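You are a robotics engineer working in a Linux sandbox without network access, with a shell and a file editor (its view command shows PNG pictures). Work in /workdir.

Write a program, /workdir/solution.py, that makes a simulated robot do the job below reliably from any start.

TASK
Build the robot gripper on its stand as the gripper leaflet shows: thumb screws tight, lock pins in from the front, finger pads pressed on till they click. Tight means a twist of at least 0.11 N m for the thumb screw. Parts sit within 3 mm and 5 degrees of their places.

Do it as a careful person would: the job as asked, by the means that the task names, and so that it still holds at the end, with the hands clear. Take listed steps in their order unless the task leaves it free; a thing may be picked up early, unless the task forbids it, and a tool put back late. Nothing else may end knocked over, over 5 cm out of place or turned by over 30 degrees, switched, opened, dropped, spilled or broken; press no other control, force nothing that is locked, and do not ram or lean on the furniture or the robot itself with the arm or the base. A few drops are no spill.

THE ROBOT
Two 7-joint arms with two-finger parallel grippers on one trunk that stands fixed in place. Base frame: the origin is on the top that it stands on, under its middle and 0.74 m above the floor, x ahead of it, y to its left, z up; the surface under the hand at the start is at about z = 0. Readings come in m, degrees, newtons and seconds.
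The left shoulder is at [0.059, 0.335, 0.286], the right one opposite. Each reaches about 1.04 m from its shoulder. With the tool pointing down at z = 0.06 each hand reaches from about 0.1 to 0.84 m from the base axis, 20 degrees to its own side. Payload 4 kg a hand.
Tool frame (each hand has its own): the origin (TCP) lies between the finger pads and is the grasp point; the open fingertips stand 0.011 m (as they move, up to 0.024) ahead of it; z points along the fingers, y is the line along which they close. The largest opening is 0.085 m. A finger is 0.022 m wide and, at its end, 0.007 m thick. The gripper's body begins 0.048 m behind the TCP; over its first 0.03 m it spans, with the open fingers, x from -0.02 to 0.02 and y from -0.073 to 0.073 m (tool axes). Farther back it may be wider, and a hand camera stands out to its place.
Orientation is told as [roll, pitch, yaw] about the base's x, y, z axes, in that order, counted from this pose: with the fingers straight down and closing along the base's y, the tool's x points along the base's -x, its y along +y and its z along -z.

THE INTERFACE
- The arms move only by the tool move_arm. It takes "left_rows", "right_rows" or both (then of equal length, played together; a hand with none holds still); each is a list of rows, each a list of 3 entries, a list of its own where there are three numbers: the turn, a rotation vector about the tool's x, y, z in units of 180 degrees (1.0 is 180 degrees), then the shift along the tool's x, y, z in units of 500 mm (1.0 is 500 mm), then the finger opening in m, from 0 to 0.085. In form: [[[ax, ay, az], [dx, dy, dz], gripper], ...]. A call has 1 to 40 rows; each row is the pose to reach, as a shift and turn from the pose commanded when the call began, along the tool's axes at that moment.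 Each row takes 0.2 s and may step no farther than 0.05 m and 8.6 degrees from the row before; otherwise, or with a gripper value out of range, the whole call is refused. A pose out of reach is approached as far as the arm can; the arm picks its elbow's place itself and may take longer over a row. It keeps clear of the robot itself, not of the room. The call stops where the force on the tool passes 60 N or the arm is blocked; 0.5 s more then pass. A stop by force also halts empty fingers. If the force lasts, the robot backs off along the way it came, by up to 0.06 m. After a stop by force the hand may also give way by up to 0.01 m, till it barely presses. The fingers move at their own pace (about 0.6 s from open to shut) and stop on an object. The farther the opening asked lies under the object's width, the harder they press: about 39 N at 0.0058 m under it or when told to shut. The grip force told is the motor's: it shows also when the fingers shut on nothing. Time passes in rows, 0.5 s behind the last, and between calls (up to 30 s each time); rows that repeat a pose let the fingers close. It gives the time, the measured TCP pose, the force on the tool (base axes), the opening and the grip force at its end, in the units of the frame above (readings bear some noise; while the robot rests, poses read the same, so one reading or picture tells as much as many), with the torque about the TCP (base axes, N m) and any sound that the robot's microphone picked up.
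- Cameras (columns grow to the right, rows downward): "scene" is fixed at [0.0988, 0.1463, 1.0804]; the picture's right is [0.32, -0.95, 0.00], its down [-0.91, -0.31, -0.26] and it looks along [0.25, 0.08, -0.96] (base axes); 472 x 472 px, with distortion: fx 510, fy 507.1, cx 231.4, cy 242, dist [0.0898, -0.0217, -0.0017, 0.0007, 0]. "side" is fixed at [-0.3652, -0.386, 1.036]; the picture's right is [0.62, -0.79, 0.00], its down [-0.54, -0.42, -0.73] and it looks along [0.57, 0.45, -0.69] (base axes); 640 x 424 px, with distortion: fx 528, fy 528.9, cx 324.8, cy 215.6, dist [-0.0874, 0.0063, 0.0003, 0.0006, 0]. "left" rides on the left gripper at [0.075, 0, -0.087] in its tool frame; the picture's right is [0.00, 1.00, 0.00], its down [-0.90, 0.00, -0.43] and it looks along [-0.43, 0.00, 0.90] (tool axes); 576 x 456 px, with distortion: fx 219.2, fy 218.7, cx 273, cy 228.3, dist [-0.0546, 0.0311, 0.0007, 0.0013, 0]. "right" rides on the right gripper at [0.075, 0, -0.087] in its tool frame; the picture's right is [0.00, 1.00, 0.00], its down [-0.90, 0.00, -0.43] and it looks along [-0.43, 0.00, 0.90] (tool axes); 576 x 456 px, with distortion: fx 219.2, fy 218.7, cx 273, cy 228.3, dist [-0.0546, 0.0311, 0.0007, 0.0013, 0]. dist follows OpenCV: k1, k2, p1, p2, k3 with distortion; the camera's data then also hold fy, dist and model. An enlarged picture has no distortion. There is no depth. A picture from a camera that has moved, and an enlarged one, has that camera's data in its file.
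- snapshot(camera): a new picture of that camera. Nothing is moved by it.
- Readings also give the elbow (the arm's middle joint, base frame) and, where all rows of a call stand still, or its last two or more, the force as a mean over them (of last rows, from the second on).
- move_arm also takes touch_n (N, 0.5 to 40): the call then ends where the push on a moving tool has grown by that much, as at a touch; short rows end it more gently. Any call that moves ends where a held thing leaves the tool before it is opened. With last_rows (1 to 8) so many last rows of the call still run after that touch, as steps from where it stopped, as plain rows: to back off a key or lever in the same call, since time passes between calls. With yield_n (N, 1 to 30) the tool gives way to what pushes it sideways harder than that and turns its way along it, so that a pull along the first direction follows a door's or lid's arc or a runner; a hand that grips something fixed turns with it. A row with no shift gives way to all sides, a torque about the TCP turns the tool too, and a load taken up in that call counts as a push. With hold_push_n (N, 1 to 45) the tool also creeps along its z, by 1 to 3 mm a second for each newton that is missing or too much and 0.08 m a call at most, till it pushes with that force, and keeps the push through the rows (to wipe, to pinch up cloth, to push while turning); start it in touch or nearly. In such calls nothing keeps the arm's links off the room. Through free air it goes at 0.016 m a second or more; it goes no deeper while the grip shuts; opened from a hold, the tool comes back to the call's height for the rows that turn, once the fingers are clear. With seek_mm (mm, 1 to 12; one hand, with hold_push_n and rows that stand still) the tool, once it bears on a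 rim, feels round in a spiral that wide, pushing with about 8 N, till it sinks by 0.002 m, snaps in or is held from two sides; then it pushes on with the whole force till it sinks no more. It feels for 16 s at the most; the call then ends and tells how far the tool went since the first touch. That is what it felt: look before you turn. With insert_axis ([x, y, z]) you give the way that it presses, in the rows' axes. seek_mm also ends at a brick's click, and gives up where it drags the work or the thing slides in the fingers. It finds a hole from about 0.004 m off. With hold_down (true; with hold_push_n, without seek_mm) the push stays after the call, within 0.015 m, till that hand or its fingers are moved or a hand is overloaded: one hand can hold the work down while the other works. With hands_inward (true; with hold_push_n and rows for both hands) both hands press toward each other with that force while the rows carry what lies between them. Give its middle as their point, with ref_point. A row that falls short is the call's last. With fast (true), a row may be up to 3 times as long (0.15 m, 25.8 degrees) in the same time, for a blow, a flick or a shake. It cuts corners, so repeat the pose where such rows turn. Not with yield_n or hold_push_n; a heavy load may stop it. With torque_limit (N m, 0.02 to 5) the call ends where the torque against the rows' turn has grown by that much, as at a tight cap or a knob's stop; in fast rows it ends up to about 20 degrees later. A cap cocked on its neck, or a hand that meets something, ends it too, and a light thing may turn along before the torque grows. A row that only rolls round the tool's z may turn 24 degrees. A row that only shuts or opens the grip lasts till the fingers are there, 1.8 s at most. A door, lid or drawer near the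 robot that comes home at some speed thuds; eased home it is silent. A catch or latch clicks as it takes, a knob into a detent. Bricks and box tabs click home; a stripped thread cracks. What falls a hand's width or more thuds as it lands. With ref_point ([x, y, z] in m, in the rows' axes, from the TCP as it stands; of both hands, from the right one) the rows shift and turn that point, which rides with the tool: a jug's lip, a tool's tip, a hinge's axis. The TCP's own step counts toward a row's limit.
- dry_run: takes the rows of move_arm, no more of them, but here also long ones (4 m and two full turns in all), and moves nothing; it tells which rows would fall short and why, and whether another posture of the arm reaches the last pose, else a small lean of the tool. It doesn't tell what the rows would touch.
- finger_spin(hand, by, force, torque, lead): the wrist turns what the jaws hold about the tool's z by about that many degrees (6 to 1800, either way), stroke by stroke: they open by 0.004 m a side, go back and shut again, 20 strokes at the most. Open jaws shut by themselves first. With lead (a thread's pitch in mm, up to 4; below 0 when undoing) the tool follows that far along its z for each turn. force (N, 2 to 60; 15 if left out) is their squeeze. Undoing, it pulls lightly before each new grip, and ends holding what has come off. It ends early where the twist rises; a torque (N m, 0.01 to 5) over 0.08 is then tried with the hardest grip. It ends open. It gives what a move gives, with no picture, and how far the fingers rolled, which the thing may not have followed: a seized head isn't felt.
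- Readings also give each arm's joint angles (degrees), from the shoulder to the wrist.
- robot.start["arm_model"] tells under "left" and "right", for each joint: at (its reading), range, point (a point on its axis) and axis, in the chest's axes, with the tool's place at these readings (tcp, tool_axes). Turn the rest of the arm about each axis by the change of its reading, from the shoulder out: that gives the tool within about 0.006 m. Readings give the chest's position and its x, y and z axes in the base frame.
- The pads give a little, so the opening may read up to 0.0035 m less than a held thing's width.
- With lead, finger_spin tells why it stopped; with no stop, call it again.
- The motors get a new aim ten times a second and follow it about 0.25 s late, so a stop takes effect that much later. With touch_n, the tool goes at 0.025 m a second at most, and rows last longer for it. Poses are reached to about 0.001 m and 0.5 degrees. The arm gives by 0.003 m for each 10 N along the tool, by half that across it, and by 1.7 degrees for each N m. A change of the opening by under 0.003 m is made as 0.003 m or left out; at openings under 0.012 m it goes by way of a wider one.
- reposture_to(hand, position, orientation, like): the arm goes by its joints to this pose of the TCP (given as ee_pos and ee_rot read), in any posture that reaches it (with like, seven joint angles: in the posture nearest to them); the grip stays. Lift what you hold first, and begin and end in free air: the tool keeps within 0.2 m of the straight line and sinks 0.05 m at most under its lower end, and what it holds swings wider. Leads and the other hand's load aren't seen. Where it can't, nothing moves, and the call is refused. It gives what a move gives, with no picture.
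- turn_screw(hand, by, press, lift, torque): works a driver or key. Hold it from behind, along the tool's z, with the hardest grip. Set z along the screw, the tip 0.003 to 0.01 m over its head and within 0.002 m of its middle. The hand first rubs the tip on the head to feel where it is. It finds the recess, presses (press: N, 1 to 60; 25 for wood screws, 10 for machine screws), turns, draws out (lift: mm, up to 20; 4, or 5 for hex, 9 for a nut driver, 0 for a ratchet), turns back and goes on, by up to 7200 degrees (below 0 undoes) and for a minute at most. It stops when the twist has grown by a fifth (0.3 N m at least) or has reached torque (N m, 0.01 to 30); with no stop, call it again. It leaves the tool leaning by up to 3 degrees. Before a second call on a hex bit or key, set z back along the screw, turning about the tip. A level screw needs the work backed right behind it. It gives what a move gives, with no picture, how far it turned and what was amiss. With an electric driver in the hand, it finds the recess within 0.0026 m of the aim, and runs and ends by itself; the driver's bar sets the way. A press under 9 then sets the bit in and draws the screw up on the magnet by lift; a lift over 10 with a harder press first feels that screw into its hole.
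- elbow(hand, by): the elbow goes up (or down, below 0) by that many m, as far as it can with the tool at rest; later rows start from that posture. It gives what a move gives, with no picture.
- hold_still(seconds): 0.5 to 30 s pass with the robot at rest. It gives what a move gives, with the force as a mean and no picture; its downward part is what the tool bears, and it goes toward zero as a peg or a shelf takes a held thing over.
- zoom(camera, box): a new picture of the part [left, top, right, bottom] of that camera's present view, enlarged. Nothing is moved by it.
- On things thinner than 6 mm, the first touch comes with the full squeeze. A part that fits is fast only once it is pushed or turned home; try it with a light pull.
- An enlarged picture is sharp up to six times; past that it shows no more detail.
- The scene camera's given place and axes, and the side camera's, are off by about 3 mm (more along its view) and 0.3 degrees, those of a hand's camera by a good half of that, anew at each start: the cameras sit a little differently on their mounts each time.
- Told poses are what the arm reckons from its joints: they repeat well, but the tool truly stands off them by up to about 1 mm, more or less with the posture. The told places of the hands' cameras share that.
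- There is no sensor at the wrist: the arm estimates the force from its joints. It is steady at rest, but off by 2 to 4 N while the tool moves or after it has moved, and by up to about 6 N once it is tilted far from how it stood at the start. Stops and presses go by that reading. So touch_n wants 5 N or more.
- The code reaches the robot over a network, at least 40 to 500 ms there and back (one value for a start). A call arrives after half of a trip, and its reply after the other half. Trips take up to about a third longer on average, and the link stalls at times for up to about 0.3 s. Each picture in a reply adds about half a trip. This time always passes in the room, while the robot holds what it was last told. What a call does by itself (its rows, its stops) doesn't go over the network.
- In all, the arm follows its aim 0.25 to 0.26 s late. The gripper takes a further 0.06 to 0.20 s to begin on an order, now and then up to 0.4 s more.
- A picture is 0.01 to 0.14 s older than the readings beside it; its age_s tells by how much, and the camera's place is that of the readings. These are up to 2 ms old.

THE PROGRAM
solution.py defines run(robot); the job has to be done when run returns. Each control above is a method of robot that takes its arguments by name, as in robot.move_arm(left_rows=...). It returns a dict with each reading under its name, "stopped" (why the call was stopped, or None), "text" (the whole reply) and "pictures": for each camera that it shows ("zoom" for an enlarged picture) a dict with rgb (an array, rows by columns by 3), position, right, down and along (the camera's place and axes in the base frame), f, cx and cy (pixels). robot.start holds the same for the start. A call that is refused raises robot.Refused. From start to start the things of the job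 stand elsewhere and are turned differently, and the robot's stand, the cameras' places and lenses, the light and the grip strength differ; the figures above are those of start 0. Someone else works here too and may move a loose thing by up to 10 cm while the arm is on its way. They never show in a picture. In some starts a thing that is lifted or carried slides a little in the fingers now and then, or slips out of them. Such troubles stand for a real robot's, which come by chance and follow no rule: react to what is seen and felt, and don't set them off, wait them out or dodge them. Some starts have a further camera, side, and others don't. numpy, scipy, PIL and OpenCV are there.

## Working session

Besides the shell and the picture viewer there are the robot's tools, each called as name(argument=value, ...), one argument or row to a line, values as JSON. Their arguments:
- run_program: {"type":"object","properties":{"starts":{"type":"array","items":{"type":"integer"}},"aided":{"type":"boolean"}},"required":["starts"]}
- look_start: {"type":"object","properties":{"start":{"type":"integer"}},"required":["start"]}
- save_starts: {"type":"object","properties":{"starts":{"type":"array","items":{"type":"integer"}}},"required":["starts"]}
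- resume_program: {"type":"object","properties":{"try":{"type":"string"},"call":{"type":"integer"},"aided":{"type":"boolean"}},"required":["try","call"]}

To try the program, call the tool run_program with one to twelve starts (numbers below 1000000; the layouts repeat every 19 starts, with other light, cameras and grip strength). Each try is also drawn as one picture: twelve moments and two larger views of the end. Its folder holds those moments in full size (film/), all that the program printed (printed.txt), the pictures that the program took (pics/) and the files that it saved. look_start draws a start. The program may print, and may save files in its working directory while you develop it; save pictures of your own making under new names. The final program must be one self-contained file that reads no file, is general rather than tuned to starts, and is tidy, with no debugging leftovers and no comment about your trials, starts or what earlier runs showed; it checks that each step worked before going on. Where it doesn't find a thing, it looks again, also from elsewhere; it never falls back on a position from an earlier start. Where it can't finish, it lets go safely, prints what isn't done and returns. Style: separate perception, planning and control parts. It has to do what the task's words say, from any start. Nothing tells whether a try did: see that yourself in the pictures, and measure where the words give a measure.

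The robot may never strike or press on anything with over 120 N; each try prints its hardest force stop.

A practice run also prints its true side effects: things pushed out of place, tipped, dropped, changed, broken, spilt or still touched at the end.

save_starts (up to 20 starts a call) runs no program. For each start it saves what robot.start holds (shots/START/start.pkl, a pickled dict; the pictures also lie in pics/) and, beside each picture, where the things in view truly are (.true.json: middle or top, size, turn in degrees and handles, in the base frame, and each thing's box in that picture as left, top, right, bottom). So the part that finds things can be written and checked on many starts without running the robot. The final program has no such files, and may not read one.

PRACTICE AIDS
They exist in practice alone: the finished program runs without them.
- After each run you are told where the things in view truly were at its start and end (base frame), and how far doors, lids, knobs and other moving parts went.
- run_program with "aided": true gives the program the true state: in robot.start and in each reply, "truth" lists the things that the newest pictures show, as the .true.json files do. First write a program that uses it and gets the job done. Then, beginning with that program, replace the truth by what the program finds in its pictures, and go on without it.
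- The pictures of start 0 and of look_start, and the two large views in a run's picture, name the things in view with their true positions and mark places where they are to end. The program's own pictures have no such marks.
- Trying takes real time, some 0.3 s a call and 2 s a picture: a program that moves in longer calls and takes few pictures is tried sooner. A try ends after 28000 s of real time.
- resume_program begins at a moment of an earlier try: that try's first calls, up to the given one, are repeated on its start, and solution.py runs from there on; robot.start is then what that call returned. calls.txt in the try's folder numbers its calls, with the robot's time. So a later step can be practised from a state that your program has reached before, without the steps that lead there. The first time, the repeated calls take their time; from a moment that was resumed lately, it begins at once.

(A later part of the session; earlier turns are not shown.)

```bash
cd /workdir; wc -l dev/m*.py; cat dev/m00_base.py dev/m10_solid.py
```

```text
    83 dev/m00_base.py
   186 dev/m10_solid.py
   150 dev/m11_parts.py
   111 dev/m12_kinds.py
   180 dev/m20_view.py
   226 dev/m21_search.py
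   124 dev/m22_scene.py
   100 dev/m30_kin.py
    77 dev/m31_room.py
   144 dev/m32_motion.py
   244 dev/m33_grasp.py
   119 dev/m40_arm.py
   114 dev/m41_hands.py
   174 dev/m42_handle.py
    46 dev/m50_job.py
    77 dev/meas.py
  2155 total
"""Builds the robot gripper on its stand, step by step as its leaflet shows.

The file has five parts: geometry and the shapes of the things, perception
(finding those shapes in pictures), planning (grasps, postures, paths), control
(the robot's calls) and the job itself. Poses are 4 x 4 matrices in the base
frame and lengths are in metres, unless a name or a comment says otherwise.
"""
import copy
import functools
import itertools

import cv2
import numpy as np
from scipy.spatial import ConvexHull
from scipy.spatial.transform import Rotation

cv2.setNumThreads(1)

# ============================================================================
# Geometry
# ============================================================================

MM = 0.001
X, Y, Z = np.eye(3)
HANDS = ("left", "right")
TOOL_DOWN = np.diag([-1.0, 1.0, -1.0])


def unit(v):
    v = np.asarray(v, float)
    return v / np.maximum(np.linalg.norm(v, axis=-1, keepdims=True), 1e-12)


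def turn(axis, degrees):
    return Rotation.from_rotvec(unit(axis) * np.radians(degrees)).as_matrix()


def pose(position=(0, 0, 0), rotation=None):
    T = np.eye(4)
    T[:3, 3] = position
    if rotation is not None:
        T[:3, :3] = rotation
    return T


def inverse(T):
    return pose(-T[:3, :3].T @ T[:3, 3], T[:3, :3].T)


def place(T, points):
    return np.asarray(points) @ T[:3, :3].T + T[:3, 3]


def shifted(T, offset):
    """The pose moved by an offset given in the base frame."""
    return pose(T[:3, 3] + offset, T[:3, :3])


def rotvec(R):
    return Rotation.from_matrix(R).as_rotvec()


def angle(a, b):
    return np.degrees(np.arccos(np.clip(unit(a) @ unit(b), -1, 1)))


def apart(A, B):
    """Distance and angle (degrees) between two poses."""
    return (np.linalg.norm(A[:3, 3] - B[:3, 3]),
            np.degrees(np.linalg.norm(rotvec(A[:3, :3].T @ B[:3, :3]))))


def between(A, B, share):
    spin = Rotation.from_rotvec(rotvec(A[:3, :3].T @ B[:3, :3]) * share).as_matrix()
    return pose(A[:3, 3] + (B[:3, 3] - A[:3, 3]) * share, A[:3, :3] @ spin)


def heading(v):
    return np.degrees(np.arctan2(v[1], v[0]))


def wrap(degrees):
    return (degrees + 180) % 360 - 180
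from m00_base import *
# ---8<---
# ============================================================================
# Shapes
# ============================================================================

PAINTS = ("steel", "white", "dark", "red", "orange", "yellow", "brass", "green")


def block(x, y, z):
    """Corners of a box; a single number is a size centred on zero."""
    spans = [(-s / 2, s / 2) if np.isscalar(s) else s for s in (x, y, z)]
    return np.array(list(itertools.product(*spans)), float)


def lathe(*rings, at=(0, 0), sides=24):
    """Corners of a round body about z from its rings, each (diameter, z)."""
    a = np.arange(sides) * 2 * np.pi / sides
    return np.vstack([np.c_[at[0] + d / 2 * np.cos(a), at[1] + d / 2 * np.sin(a), np.full(sides, z)]
                      for d, z in rings])


def rod(diameter, z, at=(0, 0)):
    return lathe((diameter, z[0]), (diameter, z[1]), at=at)


def cross_rod(diameter, y, at):
    """Corners of a cylinder along y, at a place given as (x, z)."""
    return rod(diameter, y, at)[:, [0, 2, 1]]


def directions(count):
    """Directions spread evenly over the sphere."""
    n = np.arange(count) + 0.5
    z, a = 1 - 2 * n / count, n * np.pi * (3 - np.sqrt(5))
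    return np.c_[np.sqrt(1 - z * z) * np.cos(a), np.sqrt(1 - z * z) * np.sin(a), z]


class Solid:
    """A convex body from corners in mm; with the paint "hole" it cuts the bodies listed before it."""

    def __init__(self, corners, paint, rounding=0.0):
        self.corners, self.paint, self.rounding = np.array(corners, float) * MM, paint, rounding * MM
        hull = ConvexHull(self.corners)
        self.planes = hull.equations[np.unique(hull.equations.round(5), axis=0, return_index=True)[1]]
        self.triangles, self.normals = self.corners[hull.simplices], hull.equations[:, :3]
        self.neighbours = hull.neighbors

    def depth(self, points):
        """How far points lie inside the solid (below zero: outside)."""
        return -(points @ self.planes[:, :3].T + self.planes[:, 3]).max(-1)

    def ridges(self, spacing):
        """Points along the edges, with direction, both faces' normals and the length each stands for."""
        face, corner = np.nonzero((self.neighbours > np.arange(len(self.normals))[:, None])
                                  & (np.einsum("fi,fki->fk", self.normals, self.normals[self.neighbours]) < 0.9999))
        a, b = (self.triangles[face, (corner + k) % 3] for k in (1, 2))
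        length = np.linalg.norm(b - a, axis=1)
        count = np.maximum(1, np.round(length / spacing - 0.01)).astype(int)
        share = np.concatenate([(np.arange(n) + 0.5) / n for n in count])[:, None]
        n = np.repeat(np.arange(len(face)), count)
        return np.c_[a[n] + (b - a)[n] * share, unit(b - a)[n], self.normals[face][n],
                     self.normals[self.neighbours[face, corner]][n], (length / count)[n]]

    def skin(self, spacing):
        """Points spread over the faces, with their normals."""
        a, b, c = self.triangles.swapaxes(0, 1)
        area = np.linalg.norm(np.cross(b - a, c - a), axis=1) / 2
        steps = np.arange(max(2, int(area.sum() / spacing ** 2))) + 0.5
        face = np.searchsorted(np.cumsum(area), steps / len(steps) * area.sum())
        u, v = np.sqrt(steps * 0.7548777 % 1)[:, None], (steps * 0.5698403 % 1)[:, None]
        return a[face] * (1 - u) + (b[face] * (1 - v) + c[face] * v) * u, self.normals[face]

    def crossing(self, starts, rays, grow):
        """Where along rays (0 at their starts, 1 at their ends) they enter and leave the solid."""
        height = starts @ self.planes[:, :3].T + self.planes[:, 3] - grow
        slope = rays @ self.planes[:, :3].T
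        at = -height / np.where(np.abs(slope) < 1e-12, 1e-12, slope)
        return (np.where(slope <= -1e-12, at, 0).max(1, initial=0),
                np.where(slope > -1e-12, at, 1).min(1, initial=1))


class Shape:
    """A rigid thing made of solids and holes, with the edges and paints that a camera sees of it."""

    SIGHTS = directions(400)
    EDGE_MARKS, PAINT_MARKS = 72, 24

    def __init__(self, pieces, spacing=1.2):
        self.pieces, self.spacing = pieces, spacing * MM
        self.solids = [s for s in pieces if s.paint != "hole"]
        self.corners = np.vstack([s.corners for s in self.solids])
        self.middle = (self.corners.min(0) + self.corners.max(0)) / 2
        self.radius = np.linalg.norm(self.corners - self.middle, axis=1).max()
        self._marks = {}

    def filled(self, points, margin=0.0):
        inside = np.zeros(points.shape[:-1], bool)
        for piece in self.pieces:
            within = piece.depth(points) > (margin if piece.paint == "hole" else -margin)
            inside = inside & ~within if piece.paint == "hole" else inside | within
        return inside

    def edges(self):
        """Rows of: point, direction, two normals, length, rounding, is smooth, can be a contour."""
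        rows = []
        a = (np.arange(8) + 0.5)[:, None, None] * np.pi / 4
        for piece in self.pieces:
            e = piece.ridges(self.spacing)
            ring = np.cos(a) * e[:, 6:9] + np.sin(a) * np.cross(e[:, 3:6], e[:, 6:9])
            share = self.filled(e[:, :3] + 0.1 * MM * ring).sum(0)
            smooth = np.sum(e[:, 6:9] * e[:, 9:12], 1) > 0.9
            outer = (share > 0) & (share < 4)
            inlay = piece.paint != "hole" and not any(
                s is not piece and s.paint == piece.paint and (s.depth(piece.corners) > -0.1 * MM).any()
                for s in self.solids)
            keep = np.where(smooth, (share > 0) & (share <= 4) & (piece.paint != "hole"),
                            (share > 0) & (share < 8) & ((share != 4) | inlay))
            rows.append(np.c_[e, np.where(outer, piece.rounding, 0), smooth, outer | smooth][keep])
        return np.vstack(rows)

    def skin(self):
        """Rows of: a point on the surface, its normal and its paint."""
        rows = []
        for solid in self.solids:
            points, normals = solid.skin(self.radius / 12)
            bare = self.filled(points - 0.1 * MM * normals) & ~self.filled(points + 0.1 * MM * normals)
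            rows.append(np.c_[points, normals, np.full(len(points), PAINTS.index(solid.paint))][bare])
        return np.vstack(rows)

    def hides(self, points, eye):
        """Which points the shape hides from an eye; both are in the shape's frame."""
        rays = eye - points
        nearest = np.clip(np.sum((self.middle - points) * rays, 1) / np.sum(rays * rays, 1), 0, 1)
        near = np.linalg.norm(points + nearest[:, None] * rays - self.middle, axis=1) < self.radius
        hidden = np.zeros(len(points), bool)
        if near.any():
            starts, rays, gaps = points[near], rays[near], []
            for piece in reversed(self.pieces):
                if piece.paint == "hole":
                    gaps.append(piece.crossing(starts, rays, 0.05 * MM))
                    continue
                enter, leave = piece.crossing(starts, rays, -0.05 * MM)
                blocked = enter < leave
                for begin, end in gaps:
                    blocked &= (begin > enter) | (end < leave)
                hidden[near] |= blocked
        return hidden

    def edges_facing(self, eye):
        """The numbers of the edge points that an eye sees."""
        rays = eye - self.edges[:, :3]
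        first, second = (np.sum(self.edges[:, k:k + 3] * rays, 1) > 0 for k in (6, 9))
        chosen = np.flatnonzero((first != second) | (self.edges[:, 14] == 0))
        return chosen[~self.hides(self.edges[chosen, :3], eye)]

    def outline(self, eye, chosen):
        """Where those edges appear to the eye, with their directions and weights."""
        e = self.edges[chosen]
        point, along, first, second, rounding = e[:, :3], e[:, 3:6], e[:, 6:9], e[:, 9:12], e[:, 13:14]
        ray, out = unit(eye - point), unit(first + second)
        contour = (np.sum(first * ray, 1) * np.sum(second * ray, 1) < 0) & (e[:, 15] > 0)
        across = np.cross(along, ray)
        rim = unit(across) * np.sign(np.sum(across * out, 1))[:, None]
        core = point - rounding * (first + second) / (1 + np.sum(first * second, 1))[:, None]
        weight = e[:, 12] / MM * np.linalg.norm(across, axis=1) * np.where(contour, 1.0, 0.4)
        return core + rounding * np.where(contour[:, None], rim, out), along, weight

    def marks(self, sights):
        """For each line of sight a fixed number of edge and paint points: rows of point, direction, paint."""
        nearest = np.argmax(sights @ self.SIGHTS.T, -1)
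        for n in set(nearest) - set(self._marks):
            eye = self.middle + self.SIGHTS[n] * 0.4
            points, along, weight = self.outline(eye, self.edges_facing(eye))
            skin = self.skin[~self.hides(self.skin[:, :3], eye)]
            shown = np.abs(skin[:, 3:6] @ self.SIGHTS[n])
            self._marks[n] = np.vstack([
                np.c_[points, along, -np.ones(len(points))][sample_evenly(weight, self.EDGE_MARKS)],
                skin[sample_evenly(shown, self.PAINT_MARKS)]]).astype(np.float32)
        return np.array([self._marks[n] for n in nearest])


def sample_evenly(weights, count):
    return np.searchsorted(np.cumsum(weights), (np.arange(count) + 0.5) / count * weights.sum())
```

```bash
cd /workdir; cat dev/m11_parts.py dev/m12_kinds.py
```

```text
from m10_solid import *
# ---8<---
def housing_shape():
    """The housing on its stand: origin in the middle of its top, x to the right, y to the back."""
    pieces = [Solid(block(148, 54, (-33.3, 0)), "dark", 1.4),
              Solid(block(101, 44.6, (-11.8, 0)), "hole"),
              Solid(block(100.9, 44.5, (-12.5, -11.75)), "steel"),
              Solid(lathe((5.9, -12), (5.9, -0.3), (4.3, 0.5)), "steel"),
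              Solid(block(120, 90, (-70, -62.3)), "steel", 1.0),
              Solid(block(25.4, (-40.6, -27), (-28.6, -9.8)), "steel", 0.4),
              Solid(block(18.5, (-37.25, -28.65), (-26.5, -9.8)), "hole")]
    for x in (-1, 1):
        pieces += [Solid(rod(10.6, (-3, 0), (64 * x, 0)), "brass"),
                   Solid(rod(5.6, (-12, 0), (64 * x, 0)), "hole"),
                   Solid(block(19.5, (-41.45, -27), (-28.6, -9.8)) + 62 * x * X, "steel", 0.4),
                   Solid(block(12.6, (-38.2, -27.6), (-26, -9.8)) + 62 * x * X, "hole")]
    return Shape(pieces, 2.2)


def board_shape():
    """A parts board with the block for its pin and the bar for its screw and sensor."""
    return Shape([Solid(block(240, 200, (0, 8)), "white", 0.3),
                  Solid(block(21.6, 23.8, (8, 36)) + [-79, -46, 0], "white", 0.3),
                  Solid(block(81.3, 23.8, (8, 19)) + [55, 4, 0], "white", 0.3)], 3.0)


def cradle_shape():
    """What the cover's board has besides: an empty socket and the cover's rails."""
    return Shape([Solid(block(31.8, 19.6, (8, 21.5)) - 60 * Y, "white", 0.3),
                  Solid(block(19, 9, (8, 21.5)) - 60 * Y, "hole"),
                  *[Solid(block(8, 50, (8, 16)) + [x, 68, 0], "white") for x in (-30, 90)]], 2.0)


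def leaflet_shape(*profile):
    """The leaflet, or a part of it, from its side's corners: origin in the middle of its front foot."""
    return Shape([Solid([(x, y, z) for x in (-210, 210) for y, z in profile], "white")], 6.0)


def pinion_shape():
    tooth = np.array([(r, side * width / 2, z) for r, width in ((9.3, 3.0), (11.5, 3.3), (13.7, 1.1))
                      for side in (-1, 1) for z in (0, 11)])
    return Shape([Solid(rod(19.3, (0, 11)), "brass"),
                  *[Solid(tooth @ turn(Z, a).T, "brass") for a in range(0, 360, 30)],
                  Solid(lathe((14, 11), (14, 23.3), (12.6, 24)), "brass"),
                  Solid(rod(6.4, (0, 24)), "hole")])


def rack_shape():
    """A rack: origin under its post, the bar along x."""
    tooth = np.array([(side * width / 2, y, z) for width, y in ((5.2, -14.6), (1.3, -10.3))
                      for side in (-1, 1) for z in (0, 11.5)])
    return Shape([Solid(block((-8.9, 62.9), (-21.7, -14.6), (0, 11.5)), "steel", 0.3),
                  Solid(block((-8.9, 8.9), (-14.6, 7.9), (0, 11.5)), "steel", 0.3),
                  *[Solid(tooth + (13 + 2 * np.pi * n) * X, "steel") for n in range(8)],
                  Solid(block(11.9, 15.9, (11.5, 35.8)), "steel", 0.8),
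                  Solid(cross_rod(5.4, (-7.95, 7.95), (0, 26.7)), "hole")])


def cover_shape():
    pieces = [Solid(block(148, 54, (0, 4.8)), "green", 1.0), Solid(rod(14.35, (0, 4.8)), "hole")]
    for x in (-1, 1):
        pieces += [Solid(rod(6.4, (0, 4.8), (64 * x, 0)), "hole"),
                   Solid(block((22.65 * x, 47.3 * x), 16.6, (0, 4.8)), "hole")]
    return Shape(pieces, 2.0)


def screw_shape():
    return Shape([Solid(rod(5.8, (0, 11)), "steel"), Solid(rod(11, (11, 22.3)), "steel"),
                  Solid(lathe((18, 22.3), (19.9, 23.3), (19.9, 34), (18, 35)), "dark")], 1.0)


def finger_shape():
    """A finger: origin under its socket, cranked toward x."""
    shank = np.vstack([block(19.6, 18.8, (24.3, 24.4)), block((8.4, 21.5), 18.8, (45, 50.2))])
    return Shape([Solid(block(22, 25.8, (0, 24.4)), "steel", 1.8), Solid(shank, "steel", 0.5),
                  Solid(block((11, 18.9), 13.9, (50.2, 68.3)), "steel", 1.4),
                  Solid(block(12.5, 16.5, (0, 19)), "hole"),
                  Solid(cross_rod(5.4, (-12.9, 12.9), (0, 9.5)), "hole")])


def pin_shape():
    """A lock pin: origin under its head, which is up."""
    return Shape([Solid(lathe((2.5, -27), (5, -24), (5, 0)), "steel"),
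                  Solid(lathe((10.8, 0), (12.8, 1), (12.8, 14.6), (11.9, 15.65), (9.8, 16.1)), "red")], 1.0)


def pad_shape():
    return Shape([Solid(block(14.7, 20.9, (0, 22)), "orange", 1.8), Solid(block(8, 14, (0, 18)), "hole")], 1.0)


def sensor_shape():
    return Shape([Solid(block(12, 10, (0, 40)), "yellow", 1.2), Solid(rod(7.5, (40, 49)), "steel")], 1.0)


def camera_shape():
    """The wrist camera: origin under its body, the plug toward y."""
    return Shape([Solid(block(43.7, 20.4, (0, 21.5)), "dark", 1.8),
                  Solid(block(17.9, (1, 9), (-16, 0)), "steel", 0.5),
                  *[Solid(rod(12, (21.5, 22.3), (x, 0)), "steel") for x in (-11, 11)]])


def fingertip(opening):
    """How far the fingertips stand ahead of the TCP."""
    return np.sqrt(0.0575 ** 2 - (opening / 2 - 0.0057) ** 2) - 0.033


def pad_solids(opening):
    """The hand's two pads, in the tool's frame."""
    half, tip, a = opening / 2 / MM, fingertip(opening) / MM, np.radians(np.arange(0, 91, 15))
    rim = [(x * (6 + 5 * np.cos(t)), tip - 5 + 5 * np.sin(t)) for x in (-1, 1) for t in a]
    rim += [(-11, tip - 37.4), (11, tip - 37.4)]
    return [Solid([(x, side * (half + y), z) for x, z in rim for y in (0, 6.65)], "dark") for side in (-1, 1)]


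def linkage_solids(opening):
    """The backs of the pads and the links that carry them."""
    half, tip = opening / 2 / MM, fingertip(opening) / MM
    joint, pivot = np.array([half + 7.5, tip - 44.5]), np.array([13.2, -77.5])
    swing = np.arctan2(*(joint - pivot)) - np.arctan2(37, 44)
    crank = np.array([30.6, -83.5]) + 31.7 * np.array([np.cos(swing + 0.12), -np.sin(swing + 0.12)])
    knuckle = joint + [18, -6.5]
    a = np.radians(np.arange(0, 360, 45))

    def link(*ends):
        return np.array([(x, y + 6.3 * np.cos(t), z + 6.3 * np.sin(t))
                         for (y, z), wide in ends for x in (-wide, wide) for t in a])

    bodies = [block(14.5, (half + 6.65, half + 13.4), (tip - 45, tip - 6.3)), link((joint, 14.5), (pivot, 19.5)),
              link((joint, 8), (knuckle, 8)), link((knuckle, 14.5), (crank, 14.5))]
    return [Solid(body * [1, side, 1], "dark") for body in bodies for side in (-1, 1)]


def palm_solids():
    """The rigid parts of the hand: palm, body, a box, the camera and its pod."""
    return [Solid(np.vstack([block(34, 40, (-50, -49)), block(36, 84, (-92, -82))]), "dark"),
            Solid(lathe((76, -92), (80, -150), (86, -200), sides=12), "dark"),
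            Solid(block((-62, -35), 36, (-113, -72)), "dark"),
            Solid(block((35, 95), 28, (-120, -88)), "dark"),
            Solid(block((35, 86), 92, (-172, -132)), "steel")]


@functools.lru_cache(maxsize=64)
def _hand_shape(tenths):
    opening = tenths * MM / 10
    return Shape(pad_solids(opening) + linkage_solids(opening) + palm_solids()[:2])


def hand_shape(opening):
    """What a hand's camera sees of that hand."""
    return _hand_shape(round(opening / MM * 10))
from m11_parts import *
# ---8<---
class Kind:
    """A kind of part: its shape, where it may be gripped and where it belongs.

    Every part goes in along its own -z. turns: how many times it matches itself round z.
    pinches: (box in mm, closing axis, cost). seats: its places, seen from the housing.
    host: the kind that receives it. travel: how far it goes in (mm). push: the force for that.
    falls: the last bit of that way (mm), which it may go by its weight.
    """

    def __init__(self, name, shape, turns, pinches, seats, host, travel, push, falls=0):
        self.name, self.shape, self.turns, self.pinches, self.seats = name, shape, turns, pinches, seats
        self.host, self.travel, self.push, self.falls = host, travel * MM, push, falls * MM
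        self.likenesses = np.array([pose(rotation=turn(Z, 360 * n / turns)) for n in range(turns)])

    def rests(self):
        """The ways it can lie on a flat top: (its up direction, the angle at which it tips), upright first."""
        low, high = self.shape.corners.min(0), self.shape.corners.max(0)
        cloud = low + (high - low) * np.random.default_rng(0).random((20000, 3))
        weight = cloud[self.shape.filled(cloud)].mean(0) * ([0, 0, 1] if self.turns > 1 else 1)
        planes, found = Solid(self.shape.corners / MM, "steel").planes, []
        heights = -(planes[:, :3] @ weight + planes[:, 3])
        for normal, height in zip(planes[:, :3], heights):
            lean = planes[:, :3] @ normal
            room = (heights - height * lean) / np.sqrt(np.maximum(1 - lean ** 2, 1e-12))
            tips = np.degrees(np.arctan2(room[lean < 0.9999].min(), height))
            if tips > 2 and all(angle(S[:3, :3] @ -normal, up) > 12 for S in self.likenesses for up, _ in found):
                found.append((-normal, tips))
        return sorted(found, key=lambda rest: (rest[0][2] < 0.99, -rest[1]))

    def ways_to_lie(self):
        """Up directions in three groups: the usual ones, the other steady ones, and all the rest."""
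        usual = [up for up, tips in self.rests
                 if self.turns > 2 or tips > 0.9 * max(t for _, t in self.rests) or (up[2] > 0.99 and tips > 10)]
        ups = [*usual, *[up for up, _ in self.rests if all(up is not other for other in usual)]]
        for up in directions(70):
            if all(angle(S[:3, :3] @ up, other) > 14 for S in self.likenesses for other in ups):
                ups.append(up)
        return usual, ups[len(usual):len(self.rests)], ups[len(self.rests):]

    def levelled(self, T):
        """The pose turned to lie exactly in one of the steady ways, if it nearly does."""
        ups = [T[:3, :3] @ S[:3, :3] @ up for up, _ in self.rests for S in self.likenesses]
        up, middle = max(ups, key=lambda v: v[2]), place(T, self.shape.middle)
        spin = Rotation.align_vectors([Z], [up])[0].as_matrix()
        return pose(middle + spin @ (T[:3, 3] - middle), spin @ T[:3, :3]) if angle(up, Z) < 4 else None

    def lying(self, up, yaw=0.0, at=(0, 0, 0)):
        """Its pose when it lies with that direction up, its middle over a point of the top."""
        R = turn(Z, yaw) @ Rotation.align_vectors([Z], [up])[0].as_matrix()
        middle = R @ self.shape.middle
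        return pose(np.array(at) - [middle[0], middle[1], (self.shape.corners @ R.T)[:, 2].min()], R)

    def most_like(self, T, other):
        """The one of a pose's likenesses that is turned least from another pose."""
        if self.turns >= 24:
            x = T[:3, :3].T @ other[:3, 0]
            return T @ pose(rotation=turn(Z, heading(x)))
        return min(T @ self.likenesses, key=lambda S: apart(S, other)[1])


def seat(x, y, z, yaw=0):
    return pose(np.array([x, y, z]) * MM, turn(Z, yaw))


def seat_pair(x, y, z):
    """A seat on the left and its mirror image, turned by half a turn."""
    return [seat(-x, y, z), seat(x, y, z, 180)]


HOUSING, BOARD, CRADLE = housing_shape(), board_shape(), cradle_shape()
HOLDERS = Shape(BOARD.pieces[1:])
LEAFLET = leaflet_shape((0, 0), (134, 265), (193, 0))
LOWEST_PANELS = leaflet_shape((0, 0), (45.5, 90), (46.5, 90), (1, 0))
HOUSING_TOP = 0.07

PINION = Kind("pinion", pinion_shape(), 12,
              [((14, 3, (11, 23.3)), 0, 0), ((27, 3, (0, 11)), 0, 2)],
              [seat(0, 0, -11.8)], None, 12.5, 8)
RACK = Kind("rack", rack_shape(), 1,
            [((11.9, 15, (11.5, 35)), 0, 0), ((11, 15.9, (11.5, 35)), 1, 0.5)],
            seat_pair(35, 0, -11.8), None, 12, 8)
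COVER = Kind("cover", cover_shape(), 2,
             [(((x - 11, x + 11), 54, (0, 4.8)), 1, abs(x) / 40) for x in (0, -30, 30)],
             [seat(0, 0, 0)], None, 24, 8, 3)
SCREW = Kind("thumb screw", screw_shape(), 24,
             [((19.9, 3, (23, 34.5)), 0, 0)],
             seat_pair(64, 0, -6.2), COVER, 11, 5, 5)
FINGER = Kind("finger", finger_shape(), 1,
              [(((2, 21), 18.8, (36, 50)), 1, 0), (((11, 18.9), 13, (50.2, 67.5)), 0, 0.5),
               ((20, 25.8, (2, 23)), 1, 1)],
              seat_pair(35, 0, 5.3), RACK, 19, 10)
PIN = Kind("lock pin", pin_shape(), 24,
           [((12.8, 3, (1, 15)), 0, 0)],
           [seat(x, -13, 14.85) @ pose(rotation=turn(X, 90)) for x in (-35, 35)], FINGER, 27, 20)
PAD = Kind("finger pad", pad_shape(), 2,
           [((14.7, 18, (2, 20.5)), 0, 0), ((12, 20.9, (2, 20.5)), 1, 0.2)],
           seat_pair(20.05, 0, 55.5), FINGER, 18, 28)
SENSOR = Kind("sensor", sensor_shape(), 2,
              [((12, 8, (20, 39)), 0, 0), ((10, 10, (20, 39)), 1, 0.3)],
              seat_pair(62, -32.9, -26), None, 16, 26)
CAMERA = Kind("wrist camera", camera_shape(), 1,
              [((43.7, 17, (2, 20)), 0, 0), ((40, 20.4, (2, 20)), 1, 0.5),
               ((17.9, (1.5, 8.5), (-15, -1)), 0, 1.5), *[((x, 17, (0, 21.9)), 2, 2) for x in ((-21, -10), (10, 21))]],
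              [seat(0, -37.9, -9.8)], None, 16, 26)
STEPS = (PINION, RACK, COVER, SCREW, FINGER, PIN, PAD, SENSOR, CAMERA)
HOLDER_SEATS = {PIN: seat(-79, -58, 26) @ pose(rotation=turn(X, 90)), SCREW: seat(30, 4, 9.5),
                SENSOR: seat(82, 4, 8), COVER: seat(30, 68, 16)}
```

```bash
cd /workdir; cat dev/m20_view.py dev/m22_scene.py
```

```text
from m12_kinds import *
# ---8<---
# ============================================================================
# Perception
# ============================================================================


def saturate(contrast):
    """An edge's contrast, in units of the picture's grain, as a strength from 0 to 1."""
    cube = contrast * contrast * contrast
    return cube / (cube + 3.0 ** 3)


class View:
    """An undistorted picture with the pose of its camera (x right, y down, z along)."""

    def __init__(self, picture, camera, blockers=()):
        self.camera, self.eye, self.blockers = camera, camera[:3, 3], list(blockers)
        self.f, self.centre = picture["f"], np.array([picture["cx"], picture["cy"]], float)
        self.size = np.array(picture["rgb"].shape[1::-1])
        tone = cv2.GaussianBlur(np.sqrt(picture["rgb"].astype(np.float32) + 12) * 3200, (0, 0), 0.8)
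        fine = tone - cv2.GaussianBlur(tone, (0, 0), 1.5)
        self.tone, self.grain = tone.astype(np.uint16), max(50.0, 1.5 * float(np.median(np.abs(fine[::3, ::3]))))
        self.paints = self._paints(cv2.GaussianBlur(picture["rgb"], (0, 0), 0.8))

    @staticmethod
    def _paints(rgb):
        """For each pixel, one bit for each paint that it may show."""
        hue, pure, bright = cv2.split(cv2.cvtColor(rgb.astype(np.float32) / 255, cv2.COLOR_RGB2HSV))
        usual = np.percentile(bright[::4, ::4], 70)
        vivid = (pure > 0.42) & (bright > 0.22 * usual)
        may_be = {"steel": ~vivid, "white": (pure < 0.3) & (bright > 0.6 * usual),
                  "dark": ~vivid & (bright < 0.62 * usual),
                  "red": vivid & ((hue > 335) | (hue < 11)), "orange": vivid & (hue > 9) & (hue < 35),
                  "yellow": vivid & (hue > 36) & (hue < 66),
                  "brass": (pure > 0.3) & (bright > 0.22 * usual) & (hue > 28) & (hue < 66),
                  "green": (pure > 0.3) & (bright > 0.22 * usual) & (hue > 105) & (hue < 172)}
        return sum(may_be[paint].astype(np.uint8) << n for n, paint in enumerate(PAINTS))

    def project(self, points):
        """Pixels and depths of points."""
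        p = (points - self.eye) @ self.camera[:3, :3]
        depth = np.maximum(p[..., 2], 1e-3)
        return self.centre + self.f * p[..., :2] / depth[..., None], depth

    def on_level(self, pixels, z=0.0):
        """The points at a height that pixels show."""
        p = (np.asarray(pixels, float) - self.centre) / self.f
        rays = np.concatenate([p, np.ones_like(p[..., :1])], -1) @ self.camera[:3, :3].T
        return self.eye + rays * ((z - self.eye[2]) / np.minimum(rays[..., 2:], -0.2))

    def shows(self, points, border=4):
        pixels, depth = self.project(points)
        return (depth > 0.02) & (pixels > border).all(-1) & (pixels < self.size - 1 - border).all(-1)

    def open_to(self, points, others=()):
        """Which points are in the picture and hidden by none of the (shape, pose) pairs."""
        seen = self.shows(points)
        for shape, T in [*self.blockers, *others]:
            back = inverse(T)
            seen[seen] = ~shape.hides(place(back, points[seen]), place(back, self.eye))
        return seen

    def painted(self, points, paints):
        """Which points show the paints (numbers in PAINTS) that they should."""
        pixels = np.clip(self.project(points)[0].round(), 0, self.size - 1).astype(int)
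        return (self.paints[pixels[:, 1], pixels[:, 0]] >> paints.astype(np.uint8)) & 1

    def _contrasts(self, pixels, normals, span):
        """The contrast of crisp edges that lie along the given ones, at each pixel's step across them."""
        offsets = np.arange(-span - 6, span + 7)[:, None]
        lines = [cv2.remap(self.tone, ((pixels + side * normals[:, ::-1] * [1, -1])[:, None]
                                       + offsets * normals[:, None]).astype(np.float32),
                           None, cv2.INTER_LINEAR, borderMode=cv2.BORDER_REPLICATE).astype(np.float32)
                 for side in (-2, 0, 2)]
        profile = (lines[0] + lines[1] + lines[2]) / 3
        slope = (profile[:, 2:] - profile[:, :-2]) / 2
        crisp = slope[:, 4:-4] - 0.3 * (slope[:, :-8] + slope[:, 8:])
        askew = (lines[2] - lines[0])[:, 5:-5] * 0.4
        across, crisp, askew = (np.einsum("nkc,nkc->nk", g, g) for g in (slope[:, 4:-4], crisp, askew))
        return np.sqrt(np.maximum(np.minimum(across, crisp) - askew, 0)) / self.grain

    def matches(self, points, along, reach):
        """For edge points: the picture's edges beside them, as offsets in m and contrasts.

        Also gives, for each point, the way in space along which those offsets count.
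        """
        pixels, depth = self.project(points)
        normals = unit(self.project(points + MM * along)[0] - pixels)[:, ::-1] * [-1, 1]
        span = int(np.clip(np.ceil(reach * self.f / np.median(depth)), 3, 60))
        contrasts = self._contrasts(pixels, normals, span)
        before, here, after = contrasts[:, :-2], contrasts[:, 1:-1], contrasts[:, 2:]
        peak = (here > before) & (here >= after)
        fine = np.where(peak, (before - after) / np.minimum(2 * (before - 2 * here + after), -1e-6), 0)
        offsets = (np.arange(-span, span + 1) + fine) * (depth / self.f)[:, None]
        lean = np.sum(normals * (pixels - self.centre), 1) / self.f
        return offsets, np.where(peak, here, 0), np.c_[normals, -lean] @ self.camera[:3, :3].T


class Sighting:
    """A shape's pose as pictures give it, and how well they bear it out (0 to 1)."""

    def __init__(self, T, edges=0.0, paint=0.0, seen=0.0):
        self.pose, self.edges, self.paint, self.seen = T, edges, paint, seen
        self.score = edges * min(1.0, 0.15 + paint) * min(1.0, 0.3 + seen)


def fit(shape, T, views, spread, frame=None, others=(), reach=2 * MM):
    """Moves a shape from a guessed pose till its edges lie on those of the pictures.

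    spread tells how far the guess may be off: in mm along and in degrees about the axes of
    frame (by default the base's, at the shape's middle). The search begins as wide as reach.
    """
    frame = pose(place(T, shape.middle)) if frame is None else frame
    pivot, axes, guess = frame[:3, 3], frame[:3, :3], T
    distances = np.array([np.linalg.norm(place(T, shape.middle) - view.eye) for view in views])
    sway = np.maximum(0.08 * MM, 0.003 * (distances - 0.13)) * (len(views) > 1) + 1e-6
    stiffness = np.r_[np.array(spread[:3]) * MM, np.radians(spread[3:]), np.repeat(sway, 3)] ** -2.0
    change, chosen = np.zeros(len(stiffness)), [None] * len(views)
    pixel = np.maximum(0.25 * MM, distances / [view.f for view in views])
    for step, width in enumerate(np.r_[reach, np.geomspace(reach, 0.25 * MM, 9), 0.25 * MM]):
        normal, pull, agreed, total, whole = np.diag(stiffness), -stiffness * change, 0.0, 1e-9, 1e-9
        for n, view in enumerate(views):
            eye, own = place(inverse(T), view.eye), slice(6 + 3 * n, 9 + 3 * n)
            if step % 3 == 0:
                facing = shape.edges_facing(eye)
                chosen[n] = facing[view.open_to(place(T, shape.edges[facing, :3]), others)], len(facing)
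            if len(chosen[n][0]) < 6:
                continue
            points, along, weight = shape.outline(eye, chosen[n][0])
            points, sigma = place(T, points), max(width, pixel[n])
            offsets, contrast, way = view.matches(points + change[own], along @ T[:3, :3].T, 2.6 * sigma)
            strength = saturate(contrast)
            vote = strength * np.sqrt(contrast) * np.exp(-0.5 * (offsets / sigma) ** 2)
            votes = vote.sum(1) + 1e-9
            trust = 0.5 * weight * votes / (votes + 0.7) / (0.3 * MM + sigma) ** 2
            J = np.zeros((len(points), len(change)))
            J[:, :3], J[:, 3:6], J[:, own] = way @ axes, np.cross(points - pivot - axes @ change[:3], way) @ axes, way
            normal += J.T @ (J * trust[:, None])
            pull += J.T @ (trust * (vote * offsets).sum(1) / votes)
            agreed += weight @ (strength * np.exp(-0.5 * (offsets / (1.3 * sigma)) ** 2)).max(1)
            total += weight.sum()
            whole = max(whole, len(points) / chosen[n][1])
        change += np.linalg.solve(normal, pull) * (1.3 if width > 0.4 * MM else 1.0)
        spin = Rotation.from_rotvec(axes @ change[3:6]).as_matrix()
        T = pose(pivot + axes @ change[:3] + spin @ (guess[:3, 3] - pivot), spin @ guess[:3, :3])
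    return Sighting(T, agreed / total, paint_agreement(shape, T, views, others), whole)


def paint_agreement(shape, T, views, others=()):
    """The share of the shape's visible surface that shows its paint; glare in one picture counts less."""
    shares = []
    for view in views:
        marks = shape.marks(unit(place(inverse(T), view.eye) - shape.middle)[None])[0, shape.EDGE_MARKS:]
        points = place(T, marks[:, :3])
        seen = view.open_to(points, others)
        if seen.any():
            shares.append((view.painted(points[seen], marks[seen, 6]).mean() + 1e-3) * np.ones(seen.sum()))
    shares = np.concatenate(shares or [[0.0]])
    return float(np.percentile(shares, 75))


def fit_from_many(shape, guesses, views, spread, frame=None, others=(), reach=2 * MM, enough=0.6):
    """The best fit from several guesses, tried in order till one is good enough."""
    best = Sighting(guesses[0])
    for guess in guesses:
        found = fit(shape, guess, views, spread, frame, others, reach)
        best = found if found.score > best.score else best
        if best.score > enough:
            break
    return best


def camera_mount(picture, told, opening):
    """Where a hand's camera truly sits on its tool, from a picture of the open pads (None: not seen)."""
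    guesses = [pose(np.array(offset) * MM) for offset in
               sorted(itertools.product((-3, 0, 3), (-3, 0, 3), (0,)), key=np.linalg.norm)]
    found = fit_from_many(Shape(pad_solids(opening), 1.0), guesses, [View(picture, told)],
                          (2, 2, 2, 0.1, 0.1, 0.2), told, reach=2.5 * MM, enough=0.55)
    return inverse(found.pose) @ told if found.score > 0.35 else None
from m21_search import *
# ---8<---
SURE, LIKELY = 0.6, 0.4


class Part:
    """One part; it is fitted once it sits in its seat."""

    def __init__(self, kind, T):
        self.kind, self.pose, self.fitted = kind, T, False

    @property
    def middle(self):
        return place(self.pose, self.kind.shape.middle)


class Scene:
    """All that has been found on the bench."""

    def __init__(self, robot_stand):
        self.robot_stand, self.housing, self.leaflet, self.boards, self.parts = robot_stand, None, None, [], []

    def things(self, without=(), board=BOARD):
        """(shape, pose) pairs of all that is known, but for some parts."""
        fixed = [(self.robot_stand, pose()), (HOUSING, self.housing), (LEAFLET, self.leaflet),
                 *[(board, T) for T in self.boards], *[(CRADLE, T) for T in self.boards[:1]]]
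        return ([(shape, T) for shape, T in fixed if T is not None]
                + [(part.kind.shape, part.pose) for part in self.parts if part not in without])

    def near(self, point, reach, without=()):
        return [(shape, T) for shape, T in self.things(without)
                if np.linalg.norm(place(T, shape.middle) - point) < reach + shape.radius]

    @property
    def area(self):
        """The part of the bench that belongs to this job: middle and half size."""
        return self.housing[:2, 3] + [0, 0.04], np.array([0.38, 0.55])

    def missing(self, kind):
        return len(kind.seats) - sum(part.kind is kind for part in self.parts)

    def find_housing(self, overheads):
        found = search(HOUSING, fixture_stances(HOUSING_TOP, range(-30, 31, 3)), overheads,
                       (np.array([0.35, 0.1]), np.array([0.35, 0.7])), 1, self.things())
        if found and found[0].score > 0.5:
            self.housing = found[0].pose

    def find_fixtures(self, overheads):
        """Measures the housing better and looks for the boards and the leaflet, if they aren't known yet."""
        self.housing = fit(HOUSING, self.housing, views_of(HOUSING, self.housing, overheads, 8),
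                           (2, 2, 0.2, 0.02, 0.02, 1)).pose
        if len(self.boards) < 2:
            found = search(BOARD, fixture_stances(0, range(-46, 47, 2)), overheads, self.area,
                           2 - len(self.boards), self.things())
            self.boards = sorted(self.boards + [s.pose for s in found if s.score > LIKELY], key=lambda T: T[1, 3])
        if self.leaflet is None:
            behind = self.housing[:2, 3] + [0.22, 0], np.array([0.16, 0.3])
            found = search(LOWEST_PANELS, fixture_stances(0, range(-30, 31)), overheads, behind, 1, self.things())
            if found and found[0].score > 0.3:
                slides = np.array([found[0].pose @ pose(x * X) for x in np.arange(-0.2, 0.2, 0.002)])
                self.leaflet = slides[np.argmax(sum(o.without([]).rate(LOWEST_PANELS, slides) for o in overheads))]

    def _add(self, kind, sightings, least):
        for s in sorted(sightings, key=lambda s: -s.score):
            free = all(overlap(kind.shape, s.pose, part.kind.shape, part.pose) < 0.15 for part in self.parts)
            if s.score > least and free and self.missing(kind):
                self.parts.append(Part(kind, s.pose))

    def find_in_holders(self, overheads):
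        for (kind, held_at), board in itertools.product(HOLDER_SEATS.items(), self.boards):
            guess = board @ held_at
            views = views_of(kind.shape, guess, overheads)
            if views and self.missing(kind):
                self._add(kind, [fit(kind.shape, guess, views, (1.5, 1.5, 0.5, 1, 1, 1), None,
                                     self.near(guess[:3, 3], 0.05), 1.5 * MM)], 0.45)

    def find_loose(self, kind, overheads, area, rounds=2, rise=(-4, 22), least=SURE):
        """Adds the kind's parts that are seen for sure and gives the doubtful finds.

        The first round tries the usual ways to lie, the second all steady ones, the third any way.
        """
        doubtful = []
        for ups in kind.ways_to_lie[:rounds]:
            if ups and self.missing(kind):
                found = search(kind.shape, stances_of(kind, ups, overheads[0].cell), overheads, area,
                               self.missing(kind) + 1, self.things(board=HOLDERS), rise, 5)
                self._add(kind, found, SURE)
                doubtful += found
        self._add(kind, doubtful, least)
        return [s for s in distinct(kind.shape, doubtful) if all(s.pose is not part.pose for part in self.parts)]

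    def measure(self, shape, T, views, spread, without=(), reach=2 * MM):
        """Fits a thing anew, with all else that is known hiding it."""
        others = [(s, P) for s, P in self.near(place(T, shape.middle), shape.radius + 0.08, without) if P is not T]
        return fit(shape, T, views, spread, None, others, reach)

    def remeasure(self, part, views, reach=2.5 * MM):
        """Corrects a loose part's pose from close pictures; false if they don't show it there."""
        kind = part.kind
        found = self.measure(kind.shape, part.pose, views, (2, 2, 1, 2, 2, 4), [part], reach)
        level = kind.levelled(found.pose)
        if level is not None:
            flat = self.measure(kind.shape, level, views, (2, 2, 1, 0.05, 0.05, 4), [part], 1 * MM)
            found = flat if flat.score > found.score - 0.04 else found
        if found.score > 0.45:
            part.pose = found.pose
        return found.score > 0.45


def held_pose(kind, expected, views, tool, others=()):
    """A part's pose in the tool's frame, from pictures of it in the fingers and the pose that is expected.

    Gives that pose and whether the part has slid; None if it isn't seen.
    """
    frame = tool @ pose((0, 0, 0.012))
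    firm = fit(kind.shape, tool @ expected, views, (0.5, 0.15, 0.4, 0.25, 0.5, 0.25), frame, others, 0.8 * MM)
    slid = fit(kind.shape, tool @ expected, views, (4, 0.3, 4, 1, 10, 1), frame, others, 3 * MM)
    if max(firm.score, slid.score) < 0.5:
        pivot = pose((0, 0, 0.012))
        guesses = [tool @ pose((x * MM, 0, z * MM)) @ pivot @ pose(rotation=turn(Y, a)) @ inverse(pivot) @ expected
                   for a in (0, 12, -12, 25, -25) for x, z in ((0, 4), (4, 0), (-4, 0), (0, -4), (0, 9), (0, 0))]
        slid = fit_from_many(kind.shape, [slid.pose, *guesses], views, (4, 0.3, 4, 1, 10, 1), frame, others, 3 * MM, 0.65)
    found = slid if slid.score > firm.score + 0.05 else firm
    return (inverse(tool) @ found.pose, found is slid) if found.score > 0.35 else None
```

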